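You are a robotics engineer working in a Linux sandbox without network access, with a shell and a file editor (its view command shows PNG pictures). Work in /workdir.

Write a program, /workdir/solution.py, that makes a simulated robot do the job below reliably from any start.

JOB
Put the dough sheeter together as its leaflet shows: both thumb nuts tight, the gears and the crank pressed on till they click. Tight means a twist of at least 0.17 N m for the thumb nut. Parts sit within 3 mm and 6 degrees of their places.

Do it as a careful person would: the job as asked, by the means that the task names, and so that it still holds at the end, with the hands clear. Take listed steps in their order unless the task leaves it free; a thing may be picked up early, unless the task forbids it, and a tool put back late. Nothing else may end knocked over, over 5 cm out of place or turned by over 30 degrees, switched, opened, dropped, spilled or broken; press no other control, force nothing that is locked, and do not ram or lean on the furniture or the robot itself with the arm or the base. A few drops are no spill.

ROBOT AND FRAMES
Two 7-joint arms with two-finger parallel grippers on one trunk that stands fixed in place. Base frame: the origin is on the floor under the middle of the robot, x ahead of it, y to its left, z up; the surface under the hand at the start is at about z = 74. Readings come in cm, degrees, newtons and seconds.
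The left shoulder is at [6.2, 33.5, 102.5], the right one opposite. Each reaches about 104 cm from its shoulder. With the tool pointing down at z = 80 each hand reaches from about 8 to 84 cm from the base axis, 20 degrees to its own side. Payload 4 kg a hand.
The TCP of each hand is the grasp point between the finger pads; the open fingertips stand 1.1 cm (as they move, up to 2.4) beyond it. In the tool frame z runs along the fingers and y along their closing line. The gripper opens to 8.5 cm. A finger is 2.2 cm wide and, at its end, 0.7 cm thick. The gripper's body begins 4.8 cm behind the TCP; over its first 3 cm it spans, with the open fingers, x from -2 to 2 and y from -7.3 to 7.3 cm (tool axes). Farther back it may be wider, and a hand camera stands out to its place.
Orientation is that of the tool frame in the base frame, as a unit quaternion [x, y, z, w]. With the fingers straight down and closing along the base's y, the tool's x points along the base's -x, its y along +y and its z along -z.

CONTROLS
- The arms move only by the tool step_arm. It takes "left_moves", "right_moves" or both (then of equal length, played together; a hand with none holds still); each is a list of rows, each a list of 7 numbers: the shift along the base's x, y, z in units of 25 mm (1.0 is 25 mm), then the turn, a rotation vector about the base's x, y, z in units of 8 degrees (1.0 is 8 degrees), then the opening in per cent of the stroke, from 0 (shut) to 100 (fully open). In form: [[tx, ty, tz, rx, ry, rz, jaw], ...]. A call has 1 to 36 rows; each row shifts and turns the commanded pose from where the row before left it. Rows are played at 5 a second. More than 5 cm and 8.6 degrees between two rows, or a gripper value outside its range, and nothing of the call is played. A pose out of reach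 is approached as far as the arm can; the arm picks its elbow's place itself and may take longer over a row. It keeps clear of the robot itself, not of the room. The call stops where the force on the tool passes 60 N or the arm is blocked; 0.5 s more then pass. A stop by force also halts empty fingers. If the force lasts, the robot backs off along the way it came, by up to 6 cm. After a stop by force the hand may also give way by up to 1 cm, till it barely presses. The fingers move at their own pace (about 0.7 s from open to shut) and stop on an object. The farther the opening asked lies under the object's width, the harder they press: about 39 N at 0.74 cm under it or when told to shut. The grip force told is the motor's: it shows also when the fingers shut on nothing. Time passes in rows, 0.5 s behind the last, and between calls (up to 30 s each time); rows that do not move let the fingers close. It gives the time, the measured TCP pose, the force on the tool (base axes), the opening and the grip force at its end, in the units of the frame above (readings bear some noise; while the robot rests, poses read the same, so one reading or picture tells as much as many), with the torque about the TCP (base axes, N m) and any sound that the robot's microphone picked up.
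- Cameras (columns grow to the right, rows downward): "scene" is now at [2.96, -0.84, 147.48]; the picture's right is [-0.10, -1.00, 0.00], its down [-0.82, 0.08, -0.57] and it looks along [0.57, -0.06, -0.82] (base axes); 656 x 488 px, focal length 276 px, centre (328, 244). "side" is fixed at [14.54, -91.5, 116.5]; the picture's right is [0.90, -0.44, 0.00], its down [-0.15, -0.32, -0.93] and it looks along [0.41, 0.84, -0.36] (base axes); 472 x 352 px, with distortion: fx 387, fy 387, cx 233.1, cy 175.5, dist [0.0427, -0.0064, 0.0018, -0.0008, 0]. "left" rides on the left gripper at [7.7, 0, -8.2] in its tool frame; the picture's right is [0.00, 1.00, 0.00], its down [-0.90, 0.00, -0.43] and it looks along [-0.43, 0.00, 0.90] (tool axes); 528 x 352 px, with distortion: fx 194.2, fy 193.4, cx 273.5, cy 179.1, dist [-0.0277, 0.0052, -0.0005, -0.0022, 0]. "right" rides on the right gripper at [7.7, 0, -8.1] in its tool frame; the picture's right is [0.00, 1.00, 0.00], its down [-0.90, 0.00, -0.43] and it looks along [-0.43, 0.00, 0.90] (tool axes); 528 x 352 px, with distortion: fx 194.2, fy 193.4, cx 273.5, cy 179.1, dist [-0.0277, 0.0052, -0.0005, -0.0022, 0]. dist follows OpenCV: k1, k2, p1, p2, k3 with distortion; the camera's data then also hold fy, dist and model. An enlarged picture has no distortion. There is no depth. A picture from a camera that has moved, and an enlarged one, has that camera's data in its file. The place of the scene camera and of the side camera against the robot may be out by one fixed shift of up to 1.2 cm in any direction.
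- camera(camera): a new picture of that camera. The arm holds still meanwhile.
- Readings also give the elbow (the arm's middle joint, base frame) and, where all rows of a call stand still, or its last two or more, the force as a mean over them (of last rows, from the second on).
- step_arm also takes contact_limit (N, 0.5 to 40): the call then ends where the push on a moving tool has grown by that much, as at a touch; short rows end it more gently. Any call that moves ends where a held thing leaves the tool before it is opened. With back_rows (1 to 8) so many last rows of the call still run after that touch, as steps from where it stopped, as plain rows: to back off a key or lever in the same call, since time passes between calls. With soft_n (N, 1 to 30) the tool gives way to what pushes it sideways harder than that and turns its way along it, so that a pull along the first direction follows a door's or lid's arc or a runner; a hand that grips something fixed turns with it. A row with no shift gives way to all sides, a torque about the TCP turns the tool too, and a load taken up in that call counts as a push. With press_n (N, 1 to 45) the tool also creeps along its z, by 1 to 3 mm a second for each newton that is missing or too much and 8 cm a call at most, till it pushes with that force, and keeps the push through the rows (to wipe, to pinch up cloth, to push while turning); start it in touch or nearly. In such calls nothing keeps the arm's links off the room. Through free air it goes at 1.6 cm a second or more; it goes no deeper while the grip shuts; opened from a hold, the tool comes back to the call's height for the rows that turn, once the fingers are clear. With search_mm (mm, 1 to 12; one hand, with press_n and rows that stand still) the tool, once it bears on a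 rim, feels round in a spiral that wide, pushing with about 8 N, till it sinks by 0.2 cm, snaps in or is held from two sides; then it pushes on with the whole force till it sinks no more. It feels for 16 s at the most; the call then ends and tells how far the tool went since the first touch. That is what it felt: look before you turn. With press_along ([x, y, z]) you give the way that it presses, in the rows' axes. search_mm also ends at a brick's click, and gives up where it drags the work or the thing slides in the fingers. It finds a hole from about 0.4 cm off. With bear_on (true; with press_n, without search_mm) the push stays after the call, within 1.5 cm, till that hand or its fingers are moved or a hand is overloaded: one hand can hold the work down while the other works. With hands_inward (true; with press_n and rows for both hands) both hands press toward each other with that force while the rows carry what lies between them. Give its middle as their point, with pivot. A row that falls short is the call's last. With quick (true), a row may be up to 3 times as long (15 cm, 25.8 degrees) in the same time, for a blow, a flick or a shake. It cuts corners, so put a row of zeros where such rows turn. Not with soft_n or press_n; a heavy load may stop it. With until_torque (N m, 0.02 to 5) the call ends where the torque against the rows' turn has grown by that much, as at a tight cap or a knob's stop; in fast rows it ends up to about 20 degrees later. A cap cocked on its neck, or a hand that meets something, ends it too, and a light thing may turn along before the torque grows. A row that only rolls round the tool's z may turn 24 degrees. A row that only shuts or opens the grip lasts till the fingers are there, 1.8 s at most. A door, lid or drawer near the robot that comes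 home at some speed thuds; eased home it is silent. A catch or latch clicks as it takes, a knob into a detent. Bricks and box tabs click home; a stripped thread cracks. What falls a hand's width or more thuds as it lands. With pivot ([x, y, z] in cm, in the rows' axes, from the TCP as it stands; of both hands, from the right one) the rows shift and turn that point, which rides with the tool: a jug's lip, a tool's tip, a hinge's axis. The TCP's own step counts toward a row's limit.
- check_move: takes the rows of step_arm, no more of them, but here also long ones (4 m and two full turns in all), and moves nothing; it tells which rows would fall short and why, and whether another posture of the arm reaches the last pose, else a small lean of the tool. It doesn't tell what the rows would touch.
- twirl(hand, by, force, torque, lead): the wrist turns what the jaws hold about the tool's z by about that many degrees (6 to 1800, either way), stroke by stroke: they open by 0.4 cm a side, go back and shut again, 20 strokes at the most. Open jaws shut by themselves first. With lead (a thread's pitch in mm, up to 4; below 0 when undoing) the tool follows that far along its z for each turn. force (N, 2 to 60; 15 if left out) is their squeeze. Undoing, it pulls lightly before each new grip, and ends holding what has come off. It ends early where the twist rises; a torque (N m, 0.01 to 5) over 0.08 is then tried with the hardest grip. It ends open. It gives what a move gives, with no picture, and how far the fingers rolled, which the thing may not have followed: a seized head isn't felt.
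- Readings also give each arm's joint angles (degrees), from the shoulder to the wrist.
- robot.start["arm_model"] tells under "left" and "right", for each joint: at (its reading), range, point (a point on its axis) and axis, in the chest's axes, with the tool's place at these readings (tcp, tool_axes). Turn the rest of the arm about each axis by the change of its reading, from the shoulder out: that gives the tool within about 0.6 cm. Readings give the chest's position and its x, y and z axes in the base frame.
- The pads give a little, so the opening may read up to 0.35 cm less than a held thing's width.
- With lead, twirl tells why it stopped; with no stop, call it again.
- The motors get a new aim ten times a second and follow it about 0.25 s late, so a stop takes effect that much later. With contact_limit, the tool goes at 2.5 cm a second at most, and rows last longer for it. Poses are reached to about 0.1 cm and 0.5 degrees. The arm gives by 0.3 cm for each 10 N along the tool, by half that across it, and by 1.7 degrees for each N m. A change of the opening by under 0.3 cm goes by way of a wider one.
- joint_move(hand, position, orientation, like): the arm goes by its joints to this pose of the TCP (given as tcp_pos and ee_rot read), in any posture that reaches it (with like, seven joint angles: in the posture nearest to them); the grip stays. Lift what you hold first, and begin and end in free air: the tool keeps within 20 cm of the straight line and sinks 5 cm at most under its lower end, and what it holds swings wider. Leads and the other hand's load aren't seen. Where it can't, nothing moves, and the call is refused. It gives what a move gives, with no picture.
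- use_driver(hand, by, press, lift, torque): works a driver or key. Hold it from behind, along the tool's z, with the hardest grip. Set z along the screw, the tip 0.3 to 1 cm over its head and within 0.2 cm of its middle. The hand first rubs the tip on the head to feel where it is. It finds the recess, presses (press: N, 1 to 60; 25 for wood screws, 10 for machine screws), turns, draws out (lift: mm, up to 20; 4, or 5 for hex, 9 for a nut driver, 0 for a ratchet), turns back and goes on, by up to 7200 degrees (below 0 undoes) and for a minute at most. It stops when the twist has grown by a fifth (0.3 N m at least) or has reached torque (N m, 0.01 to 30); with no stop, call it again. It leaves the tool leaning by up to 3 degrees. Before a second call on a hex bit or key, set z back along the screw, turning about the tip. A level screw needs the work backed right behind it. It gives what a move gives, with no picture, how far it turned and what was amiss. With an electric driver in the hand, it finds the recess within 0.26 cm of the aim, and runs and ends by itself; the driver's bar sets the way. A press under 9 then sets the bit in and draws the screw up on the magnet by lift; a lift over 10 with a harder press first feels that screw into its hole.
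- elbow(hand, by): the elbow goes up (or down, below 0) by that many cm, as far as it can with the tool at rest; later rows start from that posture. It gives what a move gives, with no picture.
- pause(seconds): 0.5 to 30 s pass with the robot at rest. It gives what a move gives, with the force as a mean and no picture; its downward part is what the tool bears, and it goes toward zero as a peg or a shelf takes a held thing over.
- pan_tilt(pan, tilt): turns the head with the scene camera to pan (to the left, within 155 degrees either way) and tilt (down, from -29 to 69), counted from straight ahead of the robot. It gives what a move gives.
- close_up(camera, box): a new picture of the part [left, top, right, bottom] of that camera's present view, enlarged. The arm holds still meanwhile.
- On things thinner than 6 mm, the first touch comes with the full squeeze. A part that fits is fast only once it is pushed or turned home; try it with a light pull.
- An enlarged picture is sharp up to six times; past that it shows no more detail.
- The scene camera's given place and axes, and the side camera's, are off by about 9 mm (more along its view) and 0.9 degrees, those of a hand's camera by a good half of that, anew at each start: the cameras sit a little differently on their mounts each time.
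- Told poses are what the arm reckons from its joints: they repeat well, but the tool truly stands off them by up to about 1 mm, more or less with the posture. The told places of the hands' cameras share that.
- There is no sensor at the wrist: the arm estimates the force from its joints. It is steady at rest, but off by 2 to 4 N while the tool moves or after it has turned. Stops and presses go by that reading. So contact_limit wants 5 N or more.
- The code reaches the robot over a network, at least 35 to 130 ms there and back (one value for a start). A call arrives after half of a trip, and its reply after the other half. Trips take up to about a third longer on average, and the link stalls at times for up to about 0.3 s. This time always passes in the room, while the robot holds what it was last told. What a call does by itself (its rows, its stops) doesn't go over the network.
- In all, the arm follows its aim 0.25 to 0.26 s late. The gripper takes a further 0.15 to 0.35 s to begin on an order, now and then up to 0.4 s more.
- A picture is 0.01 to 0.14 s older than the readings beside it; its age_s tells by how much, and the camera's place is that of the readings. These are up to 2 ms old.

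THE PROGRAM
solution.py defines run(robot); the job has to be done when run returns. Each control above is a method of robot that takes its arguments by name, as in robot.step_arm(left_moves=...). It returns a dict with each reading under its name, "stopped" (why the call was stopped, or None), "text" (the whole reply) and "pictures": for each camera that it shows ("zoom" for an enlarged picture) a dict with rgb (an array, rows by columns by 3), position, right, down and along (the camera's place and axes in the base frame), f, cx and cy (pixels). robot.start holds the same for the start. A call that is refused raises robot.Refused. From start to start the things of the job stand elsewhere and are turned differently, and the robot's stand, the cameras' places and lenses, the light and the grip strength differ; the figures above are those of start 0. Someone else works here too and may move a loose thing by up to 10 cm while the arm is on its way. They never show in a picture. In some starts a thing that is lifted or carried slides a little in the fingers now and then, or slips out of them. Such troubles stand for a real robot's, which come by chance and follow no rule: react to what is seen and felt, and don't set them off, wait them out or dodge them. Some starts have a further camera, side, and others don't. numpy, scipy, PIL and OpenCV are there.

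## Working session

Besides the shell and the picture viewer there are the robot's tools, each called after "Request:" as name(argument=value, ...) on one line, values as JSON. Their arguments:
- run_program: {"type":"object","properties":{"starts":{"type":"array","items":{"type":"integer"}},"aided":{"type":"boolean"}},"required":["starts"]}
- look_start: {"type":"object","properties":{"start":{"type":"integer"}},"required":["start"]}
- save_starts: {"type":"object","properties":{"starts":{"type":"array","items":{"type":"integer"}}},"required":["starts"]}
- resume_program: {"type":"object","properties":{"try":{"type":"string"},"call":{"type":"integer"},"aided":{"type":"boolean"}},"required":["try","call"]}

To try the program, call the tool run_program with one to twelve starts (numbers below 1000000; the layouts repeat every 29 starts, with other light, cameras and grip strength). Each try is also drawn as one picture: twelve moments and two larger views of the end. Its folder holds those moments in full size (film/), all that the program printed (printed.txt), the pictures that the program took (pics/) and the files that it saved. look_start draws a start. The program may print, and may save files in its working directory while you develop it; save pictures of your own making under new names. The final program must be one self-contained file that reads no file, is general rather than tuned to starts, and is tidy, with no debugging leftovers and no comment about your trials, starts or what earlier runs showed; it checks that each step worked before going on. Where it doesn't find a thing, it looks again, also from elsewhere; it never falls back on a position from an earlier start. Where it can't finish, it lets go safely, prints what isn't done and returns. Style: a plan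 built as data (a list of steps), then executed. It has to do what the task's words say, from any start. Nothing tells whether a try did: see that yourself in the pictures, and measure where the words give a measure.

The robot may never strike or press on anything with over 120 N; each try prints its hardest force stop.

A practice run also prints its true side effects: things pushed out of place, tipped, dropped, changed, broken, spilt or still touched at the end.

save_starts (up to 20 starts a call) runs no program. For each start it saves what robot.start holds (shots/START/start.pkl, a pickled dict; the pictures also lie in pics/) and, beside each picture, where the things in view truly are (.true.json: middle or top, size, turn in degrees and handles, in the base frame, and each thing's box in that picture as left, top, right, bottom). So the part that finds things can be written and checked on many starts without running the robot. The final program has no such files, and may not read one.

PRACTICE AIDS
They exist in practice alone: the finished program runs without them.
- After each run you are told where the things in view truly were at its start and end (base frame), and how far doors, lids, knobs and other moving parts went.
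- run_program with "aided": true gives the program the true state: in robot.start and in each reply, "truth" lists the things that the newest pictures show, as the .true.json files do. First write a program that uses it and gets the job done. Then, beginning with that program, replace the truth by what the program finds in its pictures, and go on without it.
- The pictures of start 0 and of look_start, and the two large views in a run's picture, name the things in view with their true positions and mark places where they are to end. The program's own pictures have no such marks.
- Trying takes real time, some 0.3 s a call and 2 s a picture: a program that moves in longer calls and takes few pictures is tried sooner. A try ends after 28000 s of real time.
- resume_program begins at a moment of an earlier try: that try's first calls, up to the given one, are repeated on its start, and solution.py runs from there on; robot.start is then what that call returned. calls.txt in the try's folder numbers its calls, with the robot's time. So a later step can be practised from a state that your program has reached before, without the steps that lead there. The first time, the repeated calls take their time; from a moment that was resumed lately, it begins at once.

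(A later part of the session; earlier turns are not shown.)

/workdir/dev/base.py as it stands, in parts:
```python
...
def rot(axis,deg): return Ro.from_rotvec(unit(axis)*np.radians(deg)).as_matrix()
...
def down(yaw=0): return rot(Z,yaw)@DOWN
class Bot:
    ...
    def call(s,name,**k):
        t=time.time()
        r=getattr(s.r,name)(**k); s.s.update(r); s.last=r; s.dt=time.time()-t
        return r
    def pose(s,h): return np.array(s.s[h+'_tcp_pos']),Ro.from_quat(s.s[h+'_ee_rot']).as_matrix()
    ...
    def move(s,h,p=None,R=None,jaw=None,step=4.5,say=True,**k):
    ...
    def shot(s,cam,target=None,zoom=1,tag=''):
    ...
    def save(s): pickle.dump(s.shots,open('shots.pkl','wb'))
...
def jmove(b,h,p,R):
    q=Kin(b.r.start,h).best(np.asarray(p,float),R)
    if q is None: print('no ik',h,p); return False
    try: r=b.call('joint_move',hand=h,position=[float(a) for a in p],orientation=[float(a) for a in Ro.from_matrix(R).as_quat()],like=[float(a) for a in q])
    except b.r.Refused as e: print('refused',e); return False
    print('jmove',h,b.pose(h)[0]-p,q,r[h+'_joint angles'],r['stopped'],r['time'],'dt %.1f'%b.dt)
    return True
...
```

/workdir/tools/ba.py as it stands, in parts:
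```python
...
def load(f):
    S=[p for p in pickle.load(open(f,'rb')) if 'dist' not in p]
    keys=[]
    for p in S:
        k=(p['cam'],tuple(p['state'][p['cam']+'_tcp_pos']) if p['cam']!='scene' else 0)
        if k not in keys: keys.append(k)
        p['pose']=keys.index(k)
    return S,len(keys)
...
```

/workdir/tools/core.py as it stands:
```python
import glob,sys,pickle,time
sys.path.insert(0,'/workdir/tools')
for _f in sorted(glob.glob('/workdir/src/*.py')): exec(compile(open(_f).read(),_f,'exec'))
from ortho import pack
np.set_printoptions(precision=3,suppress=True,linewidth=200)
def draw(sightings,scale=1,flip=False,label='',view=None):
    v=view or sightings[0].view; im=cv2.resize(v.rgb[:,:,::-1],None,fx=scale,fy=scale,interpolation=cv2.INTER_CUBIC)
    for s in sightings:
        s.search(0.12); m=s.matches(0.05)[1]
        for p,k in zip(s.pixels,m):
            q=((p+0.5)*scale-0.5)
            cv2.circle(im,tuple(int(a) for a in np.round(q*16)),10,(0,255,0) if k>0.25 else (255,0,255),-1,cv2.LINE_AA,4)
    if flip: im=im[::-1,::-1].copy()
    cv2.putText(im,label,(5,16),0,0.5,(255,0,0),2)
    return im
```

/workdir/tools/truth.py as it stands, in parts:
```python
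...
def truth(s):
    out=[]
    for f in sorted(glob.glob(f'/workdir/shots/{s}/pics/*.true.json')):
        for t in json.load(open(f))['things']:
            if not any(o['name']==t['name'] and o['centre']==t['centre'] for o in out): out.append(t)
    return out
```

```bash
cd /workdir && cat tools/fit_frame.py tools/fit_parts.py tools/pfit.py tools/truth.py
```

```text
from pfit import *
def frame(bx0=-11,bx1=13.8,by=6.4,bz=1.0,br=0.15,u0=9.4,u1=10.6,wb=6.0,wt=4.0,top=14.5,sw=1.25,cw=1.5,cz=14.0,sz=8.0,lw=0.75,lc=0.95,lcz=7.6,lz=6.3,lbw=0.45,lbz=6.6,py=2.65,pr=.35,pz=15.4,pt=15.8,ptr=.22,sr=.35,sz1=15.7,tr=.3,st=17.8,
          kx0=4.8,kx1=6.6,ky0=3.3,ky1=5.0,ky2=8.8,kz0=8.0,kz1=8.7,qx=5.7,qy=6.0,qr=.28,qz=9.4,qt=9.8,qtr=.15,cx1=8.6,cx0=8.25,cy1=1.55,cy0=1.25,ch=1.9,gx1=13.2,gx0=10.9,gxi=12.95,gy1=3.5,gy0=3.2,gz=4.3,gf=3.3,gxa=10.7):
    U=(u0,u1); wz=lambda z: wb+(wt-wb)*(z-bz)/(top-bz)
    cheek=[prism(0,U,both_sides([(wb,bz),(wz(lz),lz)]))]+mirrored(1,[prism(0,U,[(lbw,lz),(wz(lz),lz),(wz(lbz),lbz),(lw,lbz)]),prism(0,U,[(lw,lbz),(wz(lbz),lbz),(wz(sz),sz),(lc,sz),(lw,lcz)]),prism(0,U,[(sw,sz),(wz(sz),sz),(wt,top),(cw,top),(sw,cz)]),
       box((kx0,u0),(ky0,ky1),(kz0,kz1)),box((kx0,kx1),(ky1,ky2),(kz0,kz1)),lathe(2,(qx,qy),[(kz1,qr),(qz,qr),(qt,qtr)],16)])
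    cheek+=[lathe(2,((u0+u1)/2,-py),[(top,pr),(pz,pr),(pt,ptr)],16),lathe(2,((u0+u1)/2,py),[(top,sr),(sz1,sr)],16),lathe(2,((u0+u1)/2,py),[(sz1,tr),(st,tr)],16),box((cx0,cx1),cy0,(bz,ch))]
    S=mirrored(0,cheek)+[np.vstack([box((bx0,bx1),by,(br,bz-br)),box((bx0+br,bx1-br),by-br,(0,bz))])]+mirrored(1,[box(cx1,(cy0,cy1),(bz,ch)),box((gxa,gx1),(gy0,gy1),(gf,gz))])+[box((gxa,gx1),gy1,(bz,gf)),box((gxa,gx0),gy0,(gf,gz)),box((gxi,gx1),gy0,(gf,gz))]
    return dict(solids=S,spacing=0.4)
def defaults(f):
    import inspect
    return {k:float(v.default) for k,v in inspect.signature(f).parameters.items()}
if __name__=='__main__':
    M=mounts9(); V,C=views('/workdir/runs/005_start9/shots.pkl',M)
    b=Belief(pose([44,2.8,74])@turn(Z*-99)@shift(-1.4),[1,1,0,0,0,2])
    t=time.time();P,S=pfit(frame,defaults(frame),V,[b],C+list(M.values()));print(time.time()-t)
    for h in M: print(h,difference(M[h].prior,M[h].pose),M[h].pose[:3,3])
    print(np.array([c.pose[:3,3]-c.prior[:3,3] for c in C]).T)
    pickle.dump({h:M[h].pose for h in M},open('/workdir/data/mounts9.pkl','wb'))
    pack([draw([s for s in S if s.view is V[k]],1.5,True,str(k)) for k in (34,45,69,66,72,39)],'a')
from pfit import *
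def rbox(x,y,z,r):
    x,y,z=map(span,(x,y,z)); o=[]
    for c in itertools.product((0,1),repeat=3):
        s=np.array(c)*2-1; m=np.array([x[c[0]],y[c[1]],z[c[2]]])-s*r
        o+=[m+s*r*unit(d) for d in itertools.product((0,1),repeat=3) if any(d)]
    return np.array(o)
def rim(axis,c,at,r,sg=1): return lathe(axis,c,[(at,r)],16),np.eye(3)[axis]*sg
def scraper(L=8,w=1.08,h=.9,b=.36,h2=1.17,h3=3.2,t=.08,H=3.7):
    return dict(solids=[prism(0,L,both_sides([(w,0),(w,h),(b,h2)])),prism(0,L,both_sides([(b,h2),(b,h3),(t,H)]))])
def tie(L=10.9,w=1,h=.8,hl=4.5,hw=.85,H=2.2,r=.3,hx=9.8,hr=.48):
    return dict(solids=[box(L,w,(0,h)),rbox(hl,hw,(h,H),r)],rims=[rim(2,(s*hx,0),h,hr) for s in(1,-1)])
def blue(L=8.7,r=2,e0=-10.8,sr=.7,e1=11.1,gr=.55,e2=12.4,c=.1):
    return dict(solids=[lathe(0,(0,0),[(-L,r),(L,r)],32),lathe(0,(0,0),[(e0,sr-c),(e0+c,sr),(e1,sr)]),lathe(0,(0,0),[(e1,gr),(e2-c,gr),(e2,gr-c)])])
def steel(L=8.7,r=2,e0=-10.8,sr=.7,e1=11.1,gr=.55,e2=12.4,c=.1,cl=9.1,cr=.85,e3=14.9,kr=.4):
    return dict(solids=blue(L,r,e0,sr,e1,gr,e2,c)['solids']+[lathe(0,(0,0),[(-cl,cr),(cl,cr)]),lathe(0,(0,0),[(e2,kr),(e3-c,kr),(e3,kr-c)])])
def block(x1=1,x0=.68,y1=1.6,y0=1.2,H=3.7,nw=.75,nz=2.6,nb=.45,nbz=2.9,cw=.92,cz=3.35):
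    S=[box(x1,y0,(0,nz))]+mirrored(1,[prism(0,x1,[(nb,nz),(y0,nz),(y0,nbz),(nw,nbz)]),prism(0,x1,[(nw,nbz),(y0,nbz),(y0,H),(cw,H),(nw,cz)])]+mirrored(0,[box((x0,x1),(y0,y1),(0,H))]))
    return dict(solids=S,spacing=.2)
def cap(x=1,y=3.6,z0=2.3,z1=3.0,tx=.55,ty=1.15,kx=.95,ky=.95,H=4.4,r=.2,hy=2.7,hr=.48):
    return dict(solids=[box(x,y,(z0,z1)),box(tx,ty,(0,z0)),rbox(kx,ky,(z1,H),r)],rims=[rim(2,(0,s*hy),z1,hr) for s in(1,-1)],spacing=.2)
def nut(r=1.2,z0=.5,H=1.9,c=.1,br=.9,hr=.42):
    return dict(solids=[lathe(2,(0,0),[(z0,r-c),(z0+c,r),(H-c,r),(H,r-c)]),lathe(2,(0,0),[(0,br),(z0,br)])],rims=[rim(2,(0,0),H,hr)],spacing=.2)
def shelf(L=8.2,l=7.9,w=3.5,t=.25,H=2,cw=2.9,cz=1.4,hx=5.6,hr=.38):
    return dict(solids=[box(l,w,(0,t))]+mirrored(0,[prism(0,(l,L),both_sides([(w,0),(w,cz),(cw,H)]))]),rims=[rim(2,(s*hx,0),t,hr) for s in(1,-1)])
def guard(x=.95,y=2.9,h=10.3,t=.2,ty=2.7,tz=10.1,kx0=-.5,kx1=.5,ky=1.5,H=12.4,r=.25,sw=.55,sh=3.9):
    return dict(solids=mirrored(1,[box((-x,x-t),(ty,y),(0,tz)),box((x-t,x),(sw,y),(0,sh))])+[box((x-t,x),y,(sh,tz)),box(x,y,(tz,h)),rbox((kx0,kx1),ky,(h,H),r)])
def crank(hr=.9,hl=1.7,a1=2.2,aw=.75,y0=-.65,y1=5.9,ar=5.4,kr=.9,kl=5.4,c=.25,br=.42):
    return dict(solids=[lathe(0,(0,0),[(0,hr),(hl,hr)]),box((hl,a1),(y0,y1),aw),lathe(0,(ar,0),[(a1,kr-c),(a1+c,kr),(kl-c,kr),(kl,kr-c)])],rims=[rim(0,(0,0),0,br,-1)],spacing=.2)
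def gear(r=2.05,t=.6,br=.6):
    return dict(solids=[lathe(0,(0,0),[(-t,r),(t,r)],32)],rims=[rim(0,(0,0),s*t,br,s) for s in (1,-1)],spacing=.2)
def caprack(x=3.1,xi=1.35,y=4,h=2.8,t=.4):
    return dict(solids=[box(x,y,(0,t))]+mirrored(0,[box((xi,x),y,(t,h))]))
def gearrack(x=3.8,y0=-8,y1=7,t=.3,gx=2,gy=1.1,gi=.7,gh=1.9,px=3.2,py0=-6.5,py1=-4.1,ph=1.3,w=.17):
    S=[box(x,(y0,y1),(0,t))]+[s+[0,d,0] for d in (0,4.8) for s in mirrored(1,[box(gx,(gi,gy),(t,gh))])]+mirrored(0,[box((px-w,px),(py0+w,py1-w),(t,ph))])+[box(px,(py0,py0+w),(t,ph)),box(px,(py1-w,py1),(t,ph))]
    return dict(solids=S,bulk=[lathe(1,(0.1,2.5),[(d-.6,2.1),(d+.6,2.1)]) for d in (0,4.8)])
def B(x,y,yaw,z=0,sp=(.3,.3,0,0,0,2)): return Belief(pose([x,y,74+z])@turn(Z*yaw),sp)
if __name__=='__main__':
    M=mounts9(); V,C=views('/workdir/runs/006_start9/shots.pkl',M)
    for c in C: c.spread[3:]=0
    import fit_frame
    scr=[(Shape(**fit_frame.frame()),pose([44.18,4,74])@turn(Z*-99.2),.3)]
    ims=[]
    for m,bs,vs,show in [(scraper,[B(47.1,40.8,-5)],range(30),10),(tie,[B(37.4,34.1,-172)],range(30),11),(blue,[B(45.5,27.5,0,2.5,(.3,.3,.1,0,0,2))],range(30),13),(steel,[B(45.5,20.5,0,2.5,(.3,.3,.1,0,0,2))],range(30),13),
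        (block,[B(28.5,-11.6,-35),B(25.6,-23.7,98)],range(30,75),61),(cap,[B(28.2,-3.7,15),B(26.4,6.3,25)],range(30,75),60),(nut,[B(36.1,-14.3,0,0,(.3,.3,0,0,0,0))],range(45,75),73),(shelf,[B(42.4,-26.9,-14),B(34.9,-40.7,154)],range(75,100),79),
        (guard,[B(58.3,-45.8,-128)],range(84,108),106),(crank,[B(51.1,-35.65,-83,.9,(.3,.3,.1,2,2,2))],[85,87,89,91,93,95,101,103,105,107],93),(gear,[B(56.6,-22.4,90,2.5,(.3,.3,.2,0,2,2)),B(56.6,-17.6,90,2.5,(.3,.3,.2,0,2,2))],range(84,108),92),(caprack,[B(32,8,0,0,(1,1,0,0,0,2))],range(30,75),38),(gearrack,[B(56.5,-22.4,0)],range(84,108),88)]:
        W=[V[k] for k in vs]
        P,S=pfit(m,defaults(m),W,bs,list({v.carrier for v in W}),scr,reaches=(.8,.5,.3,.2,.1) if m is caprack else (.25,.2,.12,.08,.06),sp=.2)
        ims.append(draw([s for s in S if s.view is V[show]],1,True,m.__name__,V[show]))
    pack(ims,'a')
from core import *
from scipy.spatial import cKDTree
a=np.radians(25.5); CR=np.c_[[0,1,0],[-np.cos(a),0,-np.sin(a)],[-np.sin(a),0,np.cos(a)]]
def mounts9():
    try: return {h:Belief(m,[.3]*3+[.3]*3) for h,m in pickle.load(open('/workdir/data/mounts9.pkl','rb')).items()}
    except FileNotFoundError: pass
    return {'left':Belief(pose(CR@[-0.429,-3.458,-10.726],CR)@turn([-0.459,-0.127,-0.475]),[.3]*3+[.3]*3),'right':Belief(pose(CR@[-0.343,-3.816,-11.564],CR)@turn([0.028,-0.302,-0.111]),[.3]*3+[.3]*3)}
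def views(f,M):
    V=[];car={}
    for p in pickle.load(open(f,'rb')):
        h=p['cam']
        if h=='scene' or 'dist' in p: V.append(None); continue
        C=Rotation.from_matrix(np.c_[p['right'],p['down'],p['along']]).as_matrix()
        k=(h,tuple(p['state'][h+'_tcp_pos']))
        c=car.setdefault(k,Belief(pose(k[1],C@CR.T),[.04]*3+[.02]*3))
        v=View(p,c,M[h]); v.tag=p['tag']; v.state=p['state']; v.cam=h; V.append(v)
    return V,list(car.values())
def asp(v): return dict(rgb=v.rgb,O=v.pose[:3,3],C=v.pose[:3,:3],K=np.r_[v.focal,v.centre])
def verts(m): return np.vstack(list(m['solids'])+[r for r,n in m.get('rims',[])])
def pfit(model,P,V,beliefs,others=[],screens=[],reaches=(0.5,0.3,0.2,0.12,0.1,0.08),sp=0.3,fixed=(),chains=None):
    P=dict(P); P0=dict(P); names=[k for k in P if k not in fixed]
    for reach in reaches:
        m=model(**P); sh=Shape(**m); V0=verts(m)
        # which vertices carry each edge point
        E=[];off=0
        for s in m['solids']:
            t=cKDTree(s)
            E+=[(off+t.query(e[0])[1],off+t.query(e[1])[1]) for e in Shape.hull_edges(ConvexHull(s))]; off+=len(s)
        for r,n in m.get('rims',[]): E+=[(off+i,off+(i-1)%len(r)) for i in range(len(r))]; off+=len(r)
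        L=[]
        for i,j in E:
            n=max(1,round(np.linalg.norm(V0[j]-V0[i])/m.get('spacing',0.25))); L+=[(i,j,(k+.5)/n) for k in range(n)]
        L=np.array(L); f=lambda W,L:W[L[:,0].astype(int)]*(1-L[:,2:])+W[L[:,1].astype(int)]*L[:,2:]
        L=L[cKDTree(f(V0,L)).query(sh.points)[1]]
        D=[f(verts(model(**{**P,k:P[k]+0.01})),L)-sh.points for k in names]
        S=[Sighting(v,sh,[b],screens) for v in V if v for b in beliefs] if chains is None else [Sighting(v,sh,c,screens) for v,c in chains]
        for s in S: s.search(reach)
        S=[s for s in S if len(s.points)>5]
        B=beliefs+others
        fr=[(b,k) for b in B for k in np.flatnonzero(b.spread)]; spr=np.r_[[b.spread[k] for b,k in fr],[sp]*len(names)]
        J=[np.zeros((len(s.points),len(spr))) for s in S]
        for c,(b,k) in enumerate(fr):
            kept,b.pose=b.pose,b.pose@nudge(np.eye(6)[k]*.01)
            for s,j in zip(S,J):
                if b in (s.view.carrier,s.view.mount,*s.chain): j[:,c]=s.moved()/.01
            b.pose=kept
        for c,d in enumerate(D):
            for s,j in zip(S,J):
                kept=s.points; s.points=kept+d[s.which]; j[:,len(fr)+c]=s.moved()/.01; s.points=kept
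        for blur in np.geomspace(.7,.25,6)*reach:
            st=np.r_[np.concatenate([difference(b.prior,b.pose)[b.spread>0] for b in B]),[P[k]-P0[k] for k in names]]
            A=np.diag(spr**-2.); g=-st/spr**2
            for s,j in zip(S,J):
                mi,me=s.matches(blur); w=me*s.lengths/(.25+((.01+.3*blur)*s.scale)**2); A+=j.T@(j*w[:,None]); g+=j.T@(w*mi)
            x=np.linalg.solve(A,g); it=iter(x)
            for b in B: b.pose=b.pose@nudge([next(it) if s else 0 for s in b.spread])
            dx=list(it)
            if names:
                for k,d in zip(names,dx): P[k]+=d
                dd=sum(d*k/.01 for d,k in zip(D,dx))
                for s in S: s.points=s.points+dd[s.which]
    sd=np.sqrt(np.diag(np.linalg.inv(A)))[len(fr):]
    print(model.__name__,', '.join(f"{k}={P[k]:.3f}"+('?' if e>0.03 else '') for k,e in zip(names,sd)))
    for b in beliefs: print('  pose',b.pose[:3,3],Rotation.from_matrix(b.pose[:3,:3]).as_euler('ZYX',degrees=True))
    print('  share',sum(s.matches(.05)[1]@s.lengths for s in S)/sum(s.lengths.sum() for s in S))
    sh=Shape(**model(**P))
    for s in S: s.shape=sh
    return P,S
def tri(obs,scale=1,flip=True):
    A=np.zeros((3,3));g=np.zeros(3)
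    for v,x,y in obs:
        u=(np.array([x,y])+.5)/scale-.5
        if flip: u=v.size-1-u
        d=unit(v.pose[:3,:3]@np.r_[(u-v.centre)/v.focal,1]); Q=np.eye(3)-np.outer(d,d); A+=Q; g+=Q@v.pose[:3,3]
    return np.linalg.solve(A,g)
def defaults(f):
    import inspect
    return {k:float(v.default) for k,v in inspect.signature(f).parameters.items()}
import json,glob
def truth(s):
    out=[]
    for f in sorted(glob.glob(f'/workdir/shots/{s}/pics/*.true.json')):
        for t in json.load(open(f))['things']:
            if not any(o['name']==t['name'] and o['centre']==t['centre'] for o in out): out.append(t)
    return out
```

View /workdir/start0/pics/000_scene.png

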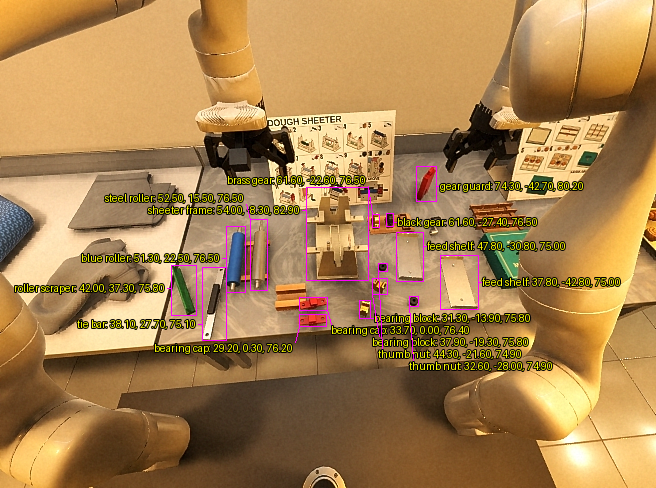

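```bash
cd /workdir && cat tools/show.py tools/ortho.py tools/mont.py; ls runs/003_start0 runs/003_start0/pics runs/004_start9/pics | head -60; ls view; python3 -c "
import sys; sys.path.insert(0,'tools')
from truth import truth
for t in truth(9): print(t)
import pickle
s=pickle.load(open('shots/9/start.pkl','rb'))
print(s.keys()); print(s['arm_model'])
"
```

```text
import sys; sys.path.insert(0,'/workdir/tools')
from mont import *
import pickle
S=pickle.load(open(sys.argv[1],'rb'))
ims=[]
for k in eval(sys.argv[3]):
    p=S[k]; i=(p['rgb'][::-1,::-1,::-1] if p['cam']!='scene' else p['rgb'][:,:,::-1]).copy(); cv2.putText(i,f"{k} {p['tag']}",(5,20),0,0.6,(255,0,0),2); ims.append(i)
mont(ims,'/workdir/view/'+sys.argv[2]+'.png',int(sys.argv[4]) if len(sys.argv)>4 else 3,float(sys.argv[5]) if len(sys.argv)>5 else 1)
import sys; sys.path.insert(0,'/workdir/tools')
from mont import *
import pickle
from scipy.spatial.transform import Rotation as Ro
def ortho(p,org,yaw,ax,val,ur,vr,ppc=50,grid=1.0):
    R=Ro.from_euler('z',yaw,degrees=True).as_matrix()
    a,b=[i for i in range(3) if i!='xyz'.index(ax)]
    u=np.arange(ur[0],ur[1],1/ppc); v=np.arange(vr[1],vr[0],-1/ppc)
    P=np.zeros((len(v),len(u),3)); P[...,a]=u[None]; P[...,b]=v[:,None]; P[...,'xyz'.index(ax)]=val
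    c=(P@R.T+org-p['O'])@p['C']; m=(c[...,:2]/c[...,2:]*p['K'][0]+p['K'][1:]).astype(np.float32)
    im=cv2.remap(p['rgb'][:,:,::-1],m[...,0],m[...,1],cv2.INTER_CUBIC); o=im.copy()
    for g in np.arange(np.ceil(ur[0]/grid)*grid,ur[1],grid):
        x=int(round((g-ur[0])*ppc)); cv2.line(o,(x,0),(x,len(v)),(255,255,0),1)
    for g in np.arange(np.ceil(vr[0]/grid)*grid,vr[1],grid):
        y=int(round((vr[1]-g)*ppc)); cv2.line(o,(0,y),(len(u),y),(255,255,0),1)
    im=cv2.addWeighted(im,0.65,o,0.35,0)
    for g in range(int(np.ceil(ur[0])),int(ur[1])+1): cv2.putText(im,str(g),(int((g-ur[0])*ppc)+1,len(v)-3),0,0.4,(255,0,0),1)
    for g in range(int(np.ceil(vr[0])),int(vr[1])+1): cv2.putText(im,str(g),(1,int((vr[1]-g)*ppc)-1),0,0.4,(255,0,0),1)
    cv2.putText(im,f'{ax}={val}',(25,14),0,0.5,(255,0,255),1)
    return im
def pack(ims,out,W=1600):
    rows=[];cur=[]
    for i in ims:
        if cur and sum(c.shape[1]+4 for c in cur)+i.shape[1]>W: rows.append(cur);cur=[]
        cur.append(i)
    rows.append(cur)
    o=np.zeros((sum(max(c.shape[0] for c in r)+4 for r in rows),max(sum(c.shape[1]+4 for c in r) for r in rows),3),np.uint8);y=0
    for r in rows:
        x=0
        for c in r: o[y:y+c.shape[0],x:x+c.shape[1]]=c; x+=c.shape[1]+4
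        y+=max(c.shape[0] for c in r)+4
    cv2.imwrite('/workdir/view/'+out+'.png',o)
import sys, cv2, numpy as np
def mont(files, out, cols=3, scale=1.0):
    ims=[cv2.imread(f) if isinstance(f,str) else f for f in files]
    ims=[cv2.resize(i,None,fx=scale,fy=scale,interpolation=cv2.INTER_CUBIC if scale>1 else cv2.INTER_AREA) for i in ims]
    h=max(i.shape[0] for i in ims); w=max(i.shape[1] for i in ims)
    rows=(len(ims)+cols-1)//cols
    o=np.zeros((rows*h,cols*w,3),np.uint8)
    for k,i in enumerate(ims):
        r,c=divmod(k,cols); o[r*h:r*h+i.shape[0],c*w:c*w+i.shape[1]]=i
    cv2.imwrite(out,o)
if __name__=='__main__':
    mont(sys.argv[4:],sys.argv[1],int(sys.argv[2]),float(sys.argv[3]))
runs/003_start0:
calls.txt
film
film.png
pics
printed.txt
solution.py

runs/003_start0/pics:
000_left.json
000_left.png
000_right.json
000_right.png
000_scene.json
000_scene.png
000_side.json
000_side.png
002_zoom.json
002_zoom.png
003_zoom.json
003_zoom.png
004_zoom.json
004_zoom.png
005_zoom.json
005_zoom.png
006_zoom.json
006_zoom.png
007_zoom.json
007_zoom.png
008_zoom.json
008_zoom.png
009_zoom.json
009_zoom.png
010_zoom.json
010_zoom.png

runs/004_start9/pics:
000_left.json
000_left.png
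000_right.json
000_right.png
000_scene.json
000_scene.png
000_side.json
000_side.png
004_zoom.json
004_zoom.png
008_zoom.json
008_zoom.png
011_zoom.json
011_zoom.png
015_zoom.json
015_zoom.png
018_zoom.json
018_zoom.png
021_zoom.json
021_zoom.png
024_zoom.json
024_zoom.png
027_zoom.json
a.png
b.png
c.png
{'name': 'sheeter frame', 'centre': [44.0, 2.8, 82.9], 'size': [24.8, 17.6, 17.8], 'yaw': -99.0, 'tilt': 0, 'foot_top_z': [74.0, 91.8], 'box': [157, 53, 367, 199]}
{'name': 'roller scraper', 'centre': [47.1, 40.8, 75.8], 'size': [16.0, 2.2, 3.7], 'yaw': -5.0, 'tilt': 0, 'foot_top_z': [74.0, 77.7], 'box': [438, 95, 510, 188]}
{'name': 'steel roller', 'centre': [47.5, 20.5, 76.5], 'size': [4.0, 4.0, 25.7], 'yaw': -90.0, 'tilt': 90, 'foot_top_z': [74.5, 78.5], 'box': [346, 62, 391, 209]}
{'name': 'blue roller', 'centre': [46.3, 27.5, 76.5], 'size': [4.0, 4.0, 23.2], 'yaw': -90.0, 'tilt': 90, 'foot_top_z': [74.5, 78.5], 'box': [379, 62, 438, 200]}
{'name': 'bearing block', 'centre': [28.5, -11.6, 75.8], 'size': [2.0, 3.2, 3.7], 'yaw': -35.0, 'tilt': 0, 'foot_top_z': [74.0, 77.7], 'box': [129, -6, 172, 28]}
{'name': 'bearing cap', 'centre': [28.2, -3.7, 76.2], 'size': [2.0, 7.2, 4.4], 'yaw': 15.0, 'tilt': 0, 'foot_top_z': [74.0, 78.4], 'box': [179, -6, 237, 22]}
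{'name': 'feed shelf', 'centre': [42.4, -26.9, 75.0], 'size': [16.4, 7.0, 2.0], 'yaw': -14.0, 'tilt': 0, 'foot_top_z': [74.0, 76.0], 'box': [54, 53, 119, 163]}
{'name': 'bearing block', 'centre': [25.6, -23.7, 75.8], 'size': [2.0, 3.2, 3.7], 'yaw': 98.0, 'tilt': 0, 'foot_top_z': [74.0, 77.7], 'box': [47, -5, 81, 4]}
{'name': 'bearing cap', 'centre': [26.4, 6.3, 76.2], 'size': [2.0, 7.2, 4.4], 'yaw': 25.0, 'tilt': 0, 'foot_top_z': [74.0, 78.4], 'box': [256, -6, 293, 11]}
{'name': 'feed shelf', 'centre': [34.9, -40.7, 75.0], 'size': [16.4, 7.0, 2.0], 'yaw': 154.0, 'tilt': 0, 'foot_top_z': [74.0, 76.0], 'box': [-3, 13, 20, 122]}
{'name': 'tie bar', 'centre': [37.4, 34.1, 75.1], 'size': [21.8, 2.0, 2.2], 'yaw': -172.0, 'tilt': 0, 'foot_top_z': [74.0, 76.2], 'box': [426, -2, 481, 150]}
{'name': 'gear guard', 'centre': [58.3, -45.8, 80.2], 'size': [1.9, 5.8, 12.4], 'yaw': -128.0, 'tilt': 0, 'foot_top_z': [74.0, 86.4], 'box': [-3, 178, 44, 222]}
{'name': 'thumb nut', 'centre': [36.1, -14.3, 74.9], 'size': [2.4, 2.4, 1.9], 'yaw': -25.0, 'tilt': 0, 'foot_top_z': [74.0, 75.9], 'box': [139, 63, 160, 81]}
{'name': 'thumb nut', 'centre': [45.2, -18.3, 74.9], 'size': [2.4, 2.4, 1.9], 'yaw': -163.0, 'tilt': 0, 'foot_top_z': [74.0, 75.9], 'box': [132, 123, 150, 138]}
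{'name': 'brass gear', 'centre': [56.6, -17.6, 76.5], 'size': [4.2, 4.2, 1.2], 'yaw': -180.0, 'tilt': 90, 'foot_top_z': [74.3, 78.8], 'box': [147, 179, 165, 202]}
{'name': 'black gear', 'centre': [56.6, -22.4, 76.5], 'size': [4.2, 4.2, 1.2], 'yaw': -180.0, 'tilt': 90, 'foot_top_z': [74.3, 78.8], 'box': [121, 179, 142, 202]}
dict_keys(['stopped', 'text', 'time', 'left_tcp_pos', 'left_ee_rot', 'left_wrist_force', 'left_torque', 'left_grip_width', 'left_gripper_force', 'left_joint angles', 'left_elbow', 'right_tcp_pos', 'right_ee_rot', 'right_wrist_force', 'right_torque', 'right_grip_width', 'right_gripper_force', 'right_joint angles', 'right_elbow', 'chest position', 'chest axes', 'head pan, tilt', 'pictures', 'arm_model'])
{'left': {'at': [27.82, 25.72, -10.55, 79.72, 4.72, 74.96, 141.4], 'range': [[-175.0, 175.0], [-126.0, 126.0], [-175.0, 175.0], [2.0, 145.0], [-175.0, 175.0], [-117.0, 117.0], [-175.0, 175.0]], 'point': [[6.0, 33.0, -12.84], [6.25, 33.48, 0.0], [14.62, 29.78, 18.95], [22.31, 25.01, 37.96], [37.67, 11.96, 32.61], [45.66, 5.56, 29.86], [45.65, 5.55, 13.12]], 'axis': [[0.0, 0.0, -1.0], [0.4667, 0.8844, 0.0], [0.3839, -0.2026, 0.9009], [0.6047, 0.7925, -0.0795], [0.7552, -0.6021, -0.2591], [0.6235, 0.7819, 0.0001], [0.0004, -0.0002, -1.0]], 'slides': [False, False, False, False, False, False, False], 'tcp': [45.66, 5.54, -1.09], 'tool_axes': [[-1.0, -0.0005, -0.0004], [-0.0005, 1.0, -0.0002], [0.0004, -0.0002, -1.0]]}, 'right': {'at': [-38.97, 33.71, -80.24, 84.63, 33.17, 89.1, 140.1], 'range': [[-175.0, 175.0], [-126.0, 126.0], [-175.0, 175.0], [2.0, 145.0], [-175.0, 175.0], [-117.0, 117.0], [-175.0, 175.0]], 'point': [[6.0, -33.0, -12.84], [5.66, -33.42, 0.0], [14.34, -41.26, 17.5], [23.08, -48.19, 35.35], [38.72, -34.4, 35.37], [46.83, -27.58, 35.2], [46.82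, -27.57, 18.46]], 'axis': [[0.0, 0.0, 1.0], [0.629, 0.7774, 0.0], [-0.4314, 0.349, -0.8319], [-0.5308, 0.6474, 0.5469], [-0.7666, -0.6419, 0.0158], [-0.642, 0.7667, -0.0001], [-0.0001, 0.0001, 1.0]], 'slides': [False, False, False, False, False, False, False], 'tcp': [46.82, -27.57, 4.25], 'tool_axes': [[-1.0, -0.0006, -0.0001], [-0.0006, 1.0, -0.0001], [0.0001, -0.0001, -1.0]]}}
```

```bash
cd /workdir && python3 tools/mont.py view/a.png 3 0.8 runs/003_start0/pics/00[2-9]_zoom.png runs/003_start0/pics/010_zoom.png; python3 tools/show.py runs/005_start9/shots.pkl b "[34,45,69,66,72,39]"; python3 tools/show.py runs/007_start9/shots.pkl c "range(15,26)" 3 0.8
```

```text
(no output)
```

View /workdir/view/a.png

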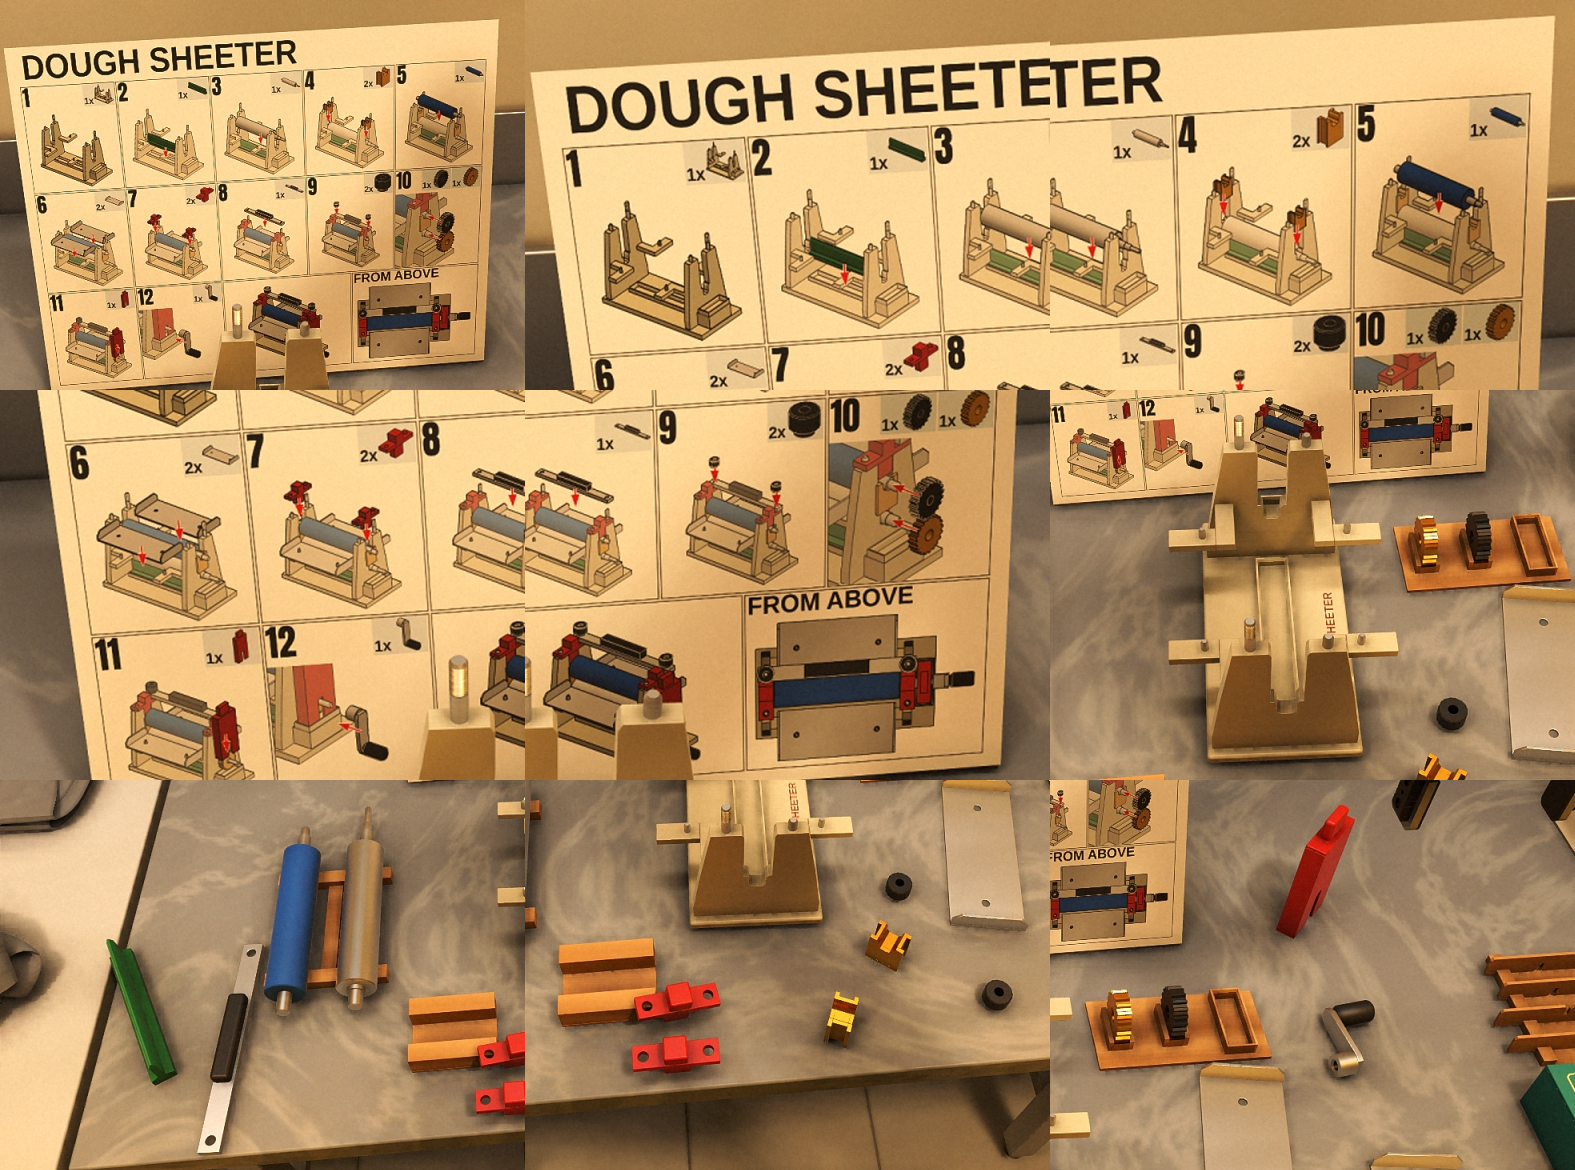

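View /workdir/view/b.png

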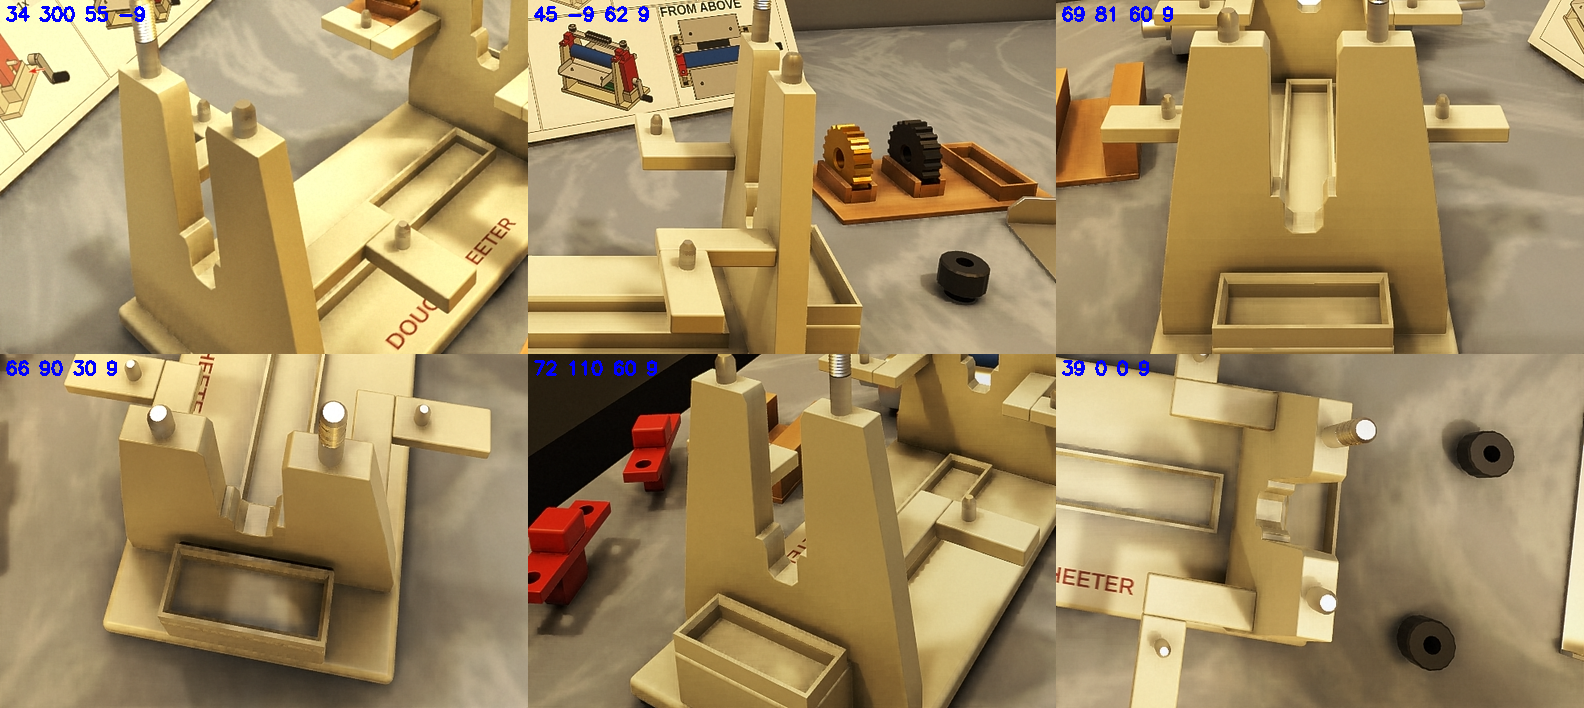

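View /workdir/view/c.png

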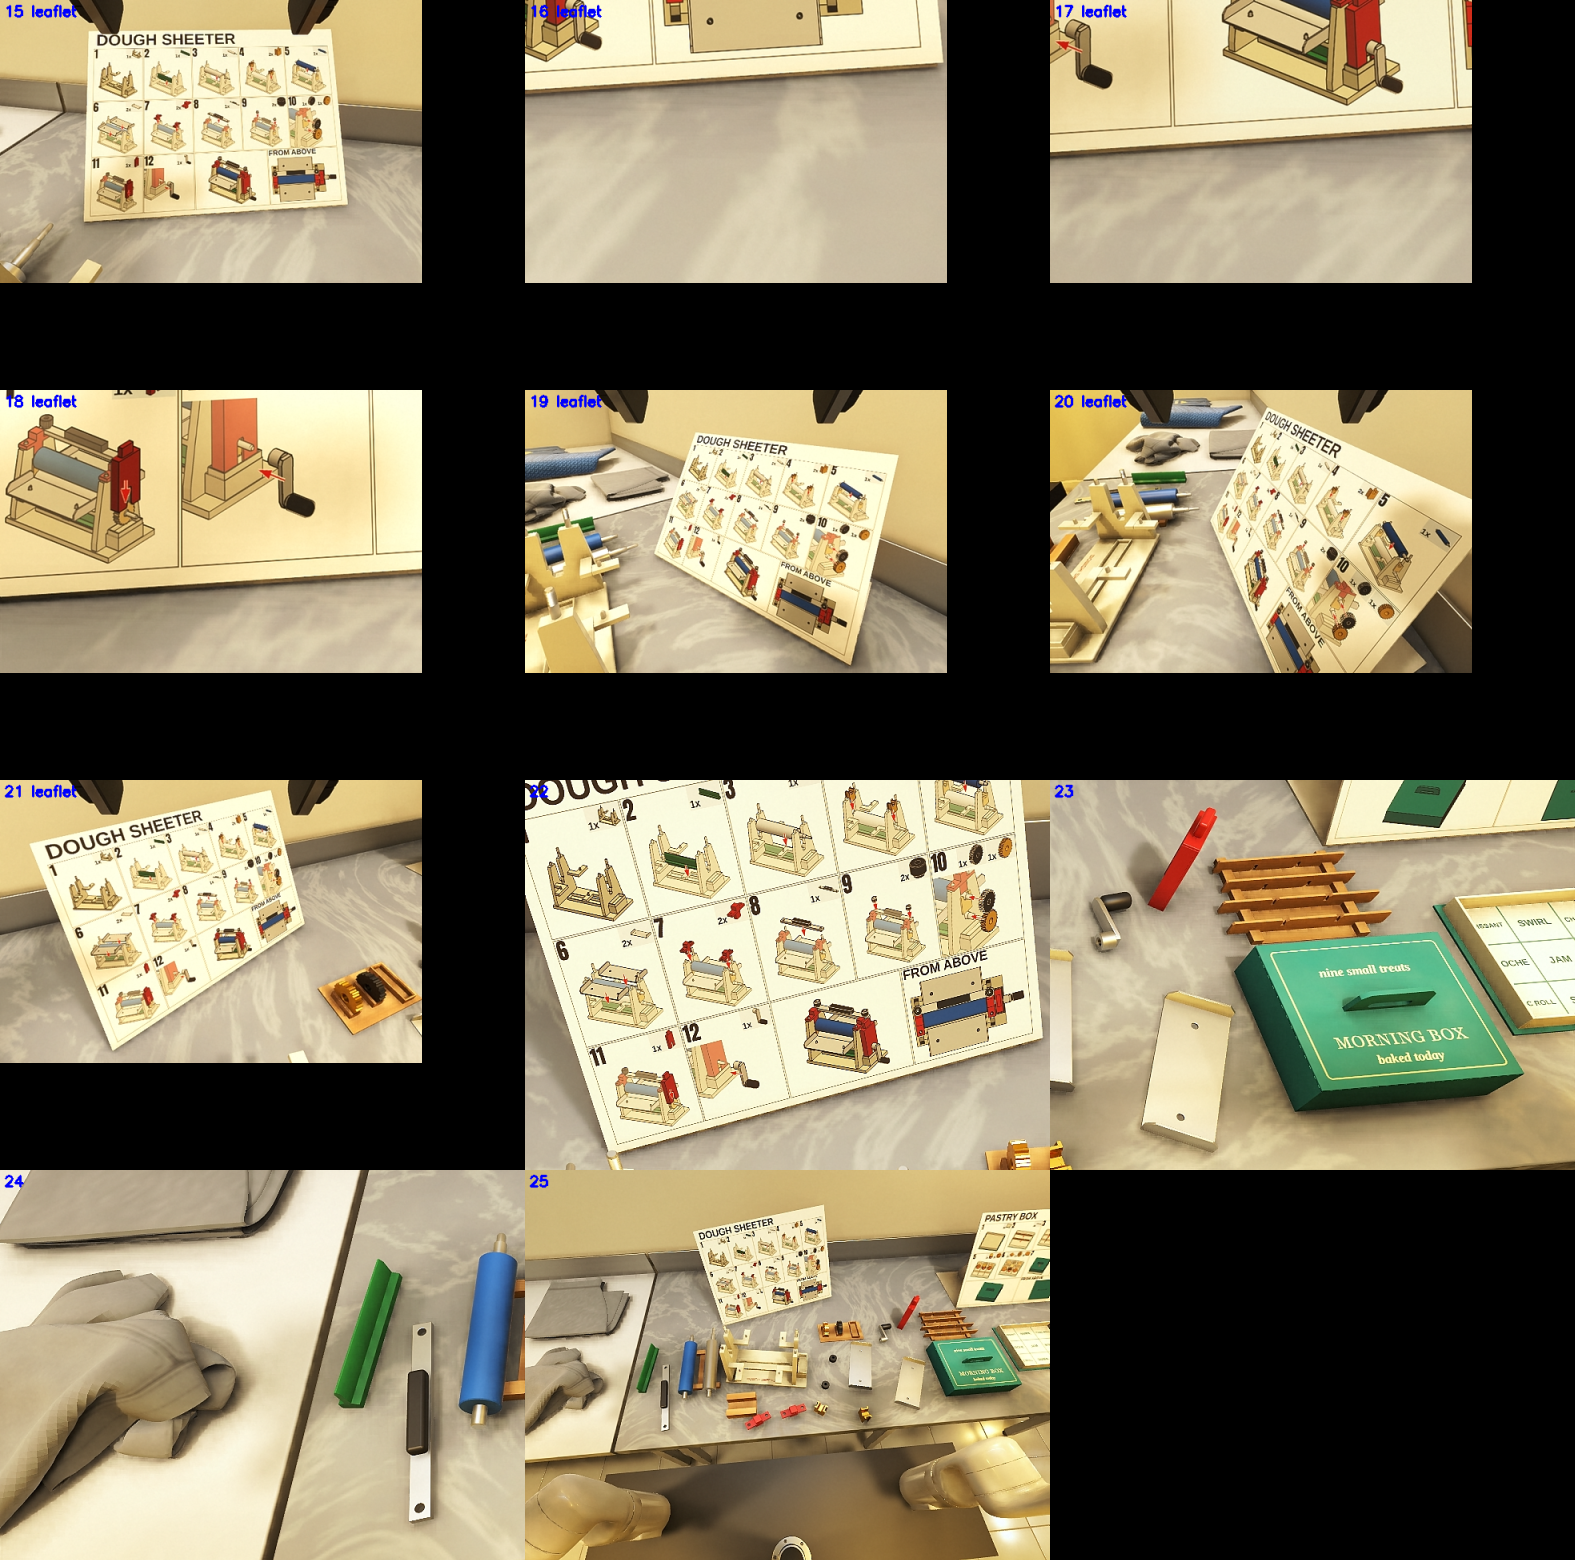

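```bash
cd /workdir && cat > dev/exp.py <<'EOF'
def P(p=(0,0,0),R=np.eye(3)):
    T=np.eye(4);T[:3,:3]=R;T[:3,3]=p;return T
def at(x,y,yaw,z=74): return P((x,y,z),rot(Z,yaw))
FR=at(44.18,3.995,-99.24)
def tip(w): return 1.1+np.sqrt(5.75**2-(w/2-0.57)**2)-4.4
def jaw(w): return float(np.clip(w/8.5*100,0,100))
def up(T,d): return P((0,0,d))@T
def mv(b,h,T,**k): return b.move(h,T[:3,3],T[:3,:3],**k)
def jm(b,h,T): return jmove(b,h,T[:3,3],T[:3,:3])
def cur(b,h): return P(*b.pose(h))
def loc(b,h,G): 
    T=np.linalg.inv(FR)@cur(b,h)@np.linalg.inv(G); return T[:3,3]
def grip(b,h,w):
    b.jaw[h]=jaw(w); r=b.call('step_arm',**{h+'_moves':[[0]*6+[b.jaw[h]]]*3}); print(' grip',w,r[h+'_grip_width'],r[h+'_gripper_force'],r[h+'_wrist_force'],r[h+'_torque'],r[h+'_tcp_pos'],r['stopped'],r.get('sound')); return r
def truth(b,*names):
    r=b.call('camera',camera='scene')
    for t in r['truth']:
        if t['name'] in names: print('   TRUE',t['name'],t['centre'],(np.linalg.inv(FR)@np.r_[t['centre'],1])[:3],t['yaw'],t['tilt'],t['foot_top_z'],{k:v for k,v in t.items() if k not in('name','centre','yaw','tilt','foot_top_z','size','box')})
def pick(b,h,T,G,w,zs=100):
    T=T@G; jm(b,h,up(T,zs-T[2,3])); mv(b,h,up(T,5),jaw=jaw(w+1.6),say=False); mv(b,h,T,step=1.5); grip(b,h,0); mv(b,h,up(T,3),step=1,say=False); mv(b,h,up(T,zs-T[2,3]))
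    b.shot(h,tag='held'); b.shot(h,b.pose(h)[0],2)
def place(b,h,S,G,w,rise,zs=100,lim=8):
    T=FR@S@G; jm(b,h,up(T,zs-T[2,3])); mv(b,h,up(T,rise),step=2); b.shot(h,tag='hover')
    r=mv(b,h,up(T,-0.5),step=0.3,contact_limit=lim); print('  seat',loc(b,h,G),'want',S[:3,3],r.get('sound')); b.shot(h,tag='seat')
    grip(b,h,w+1); mv(b,h,up(T,zs-T[2,3]),step=2,say=False)
def park(b,h): jmove(b,h,[30,60 if h=='left' else -60,105],down(-90 if h=='left' else 90))
EOF
cat dev/base.py dev/exp.py > solution.py; cat >> solution.py <<'EOF'
def run(robot):
    b=Bot(robot)
    try:
        park(b,'right'); h='left'
        G=P((-2,0,1.4+tip(.76)),down(0)); pick(b,h,at(47.095,40.836,-4.75),G,.76); print(b.last['text']); place(b,h,P((0,0,1.45)),G,.76,2); truth(b,'roller scraper','sheeter frame')
        G=P((0,0,0.6),down(0)); pick(b,h,at(45.534,20.525,0,76.5),G,4); place(b,h,P((0,0,7.2)),G,4,10); truth(b,'steel roller','sheeter frame')
        park(b,h); h='right'
        G=P((0,0,1.5+tip(2)),down(90)); pick(b,h,at(28.445,-11.644,-34.7),G,2); place(b,h,P((-9.8,0,8.2)),G,2,7); 
        pick(b,h,at(25.591,-23.778,97.7-180),G,2); place(b,h,P((9.8,0,8.2)),G,2,7); park(b,h); truth(b,'bearing block','sheeter frame')
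        h='left'
        G=P((0,0,0.6),down(0)); pick(b,h,at(45.494,27.519,0,76.5),G,4); place(b,h,P((0,0,11.46)),G,4,6); park(b,h); truth(b,'blue roller','sheeter frame')
        b.shot('scene',FR[:3,3]+[0,0,8],4)
    finally: b.save()
EOF
```

```text
(no output)
```

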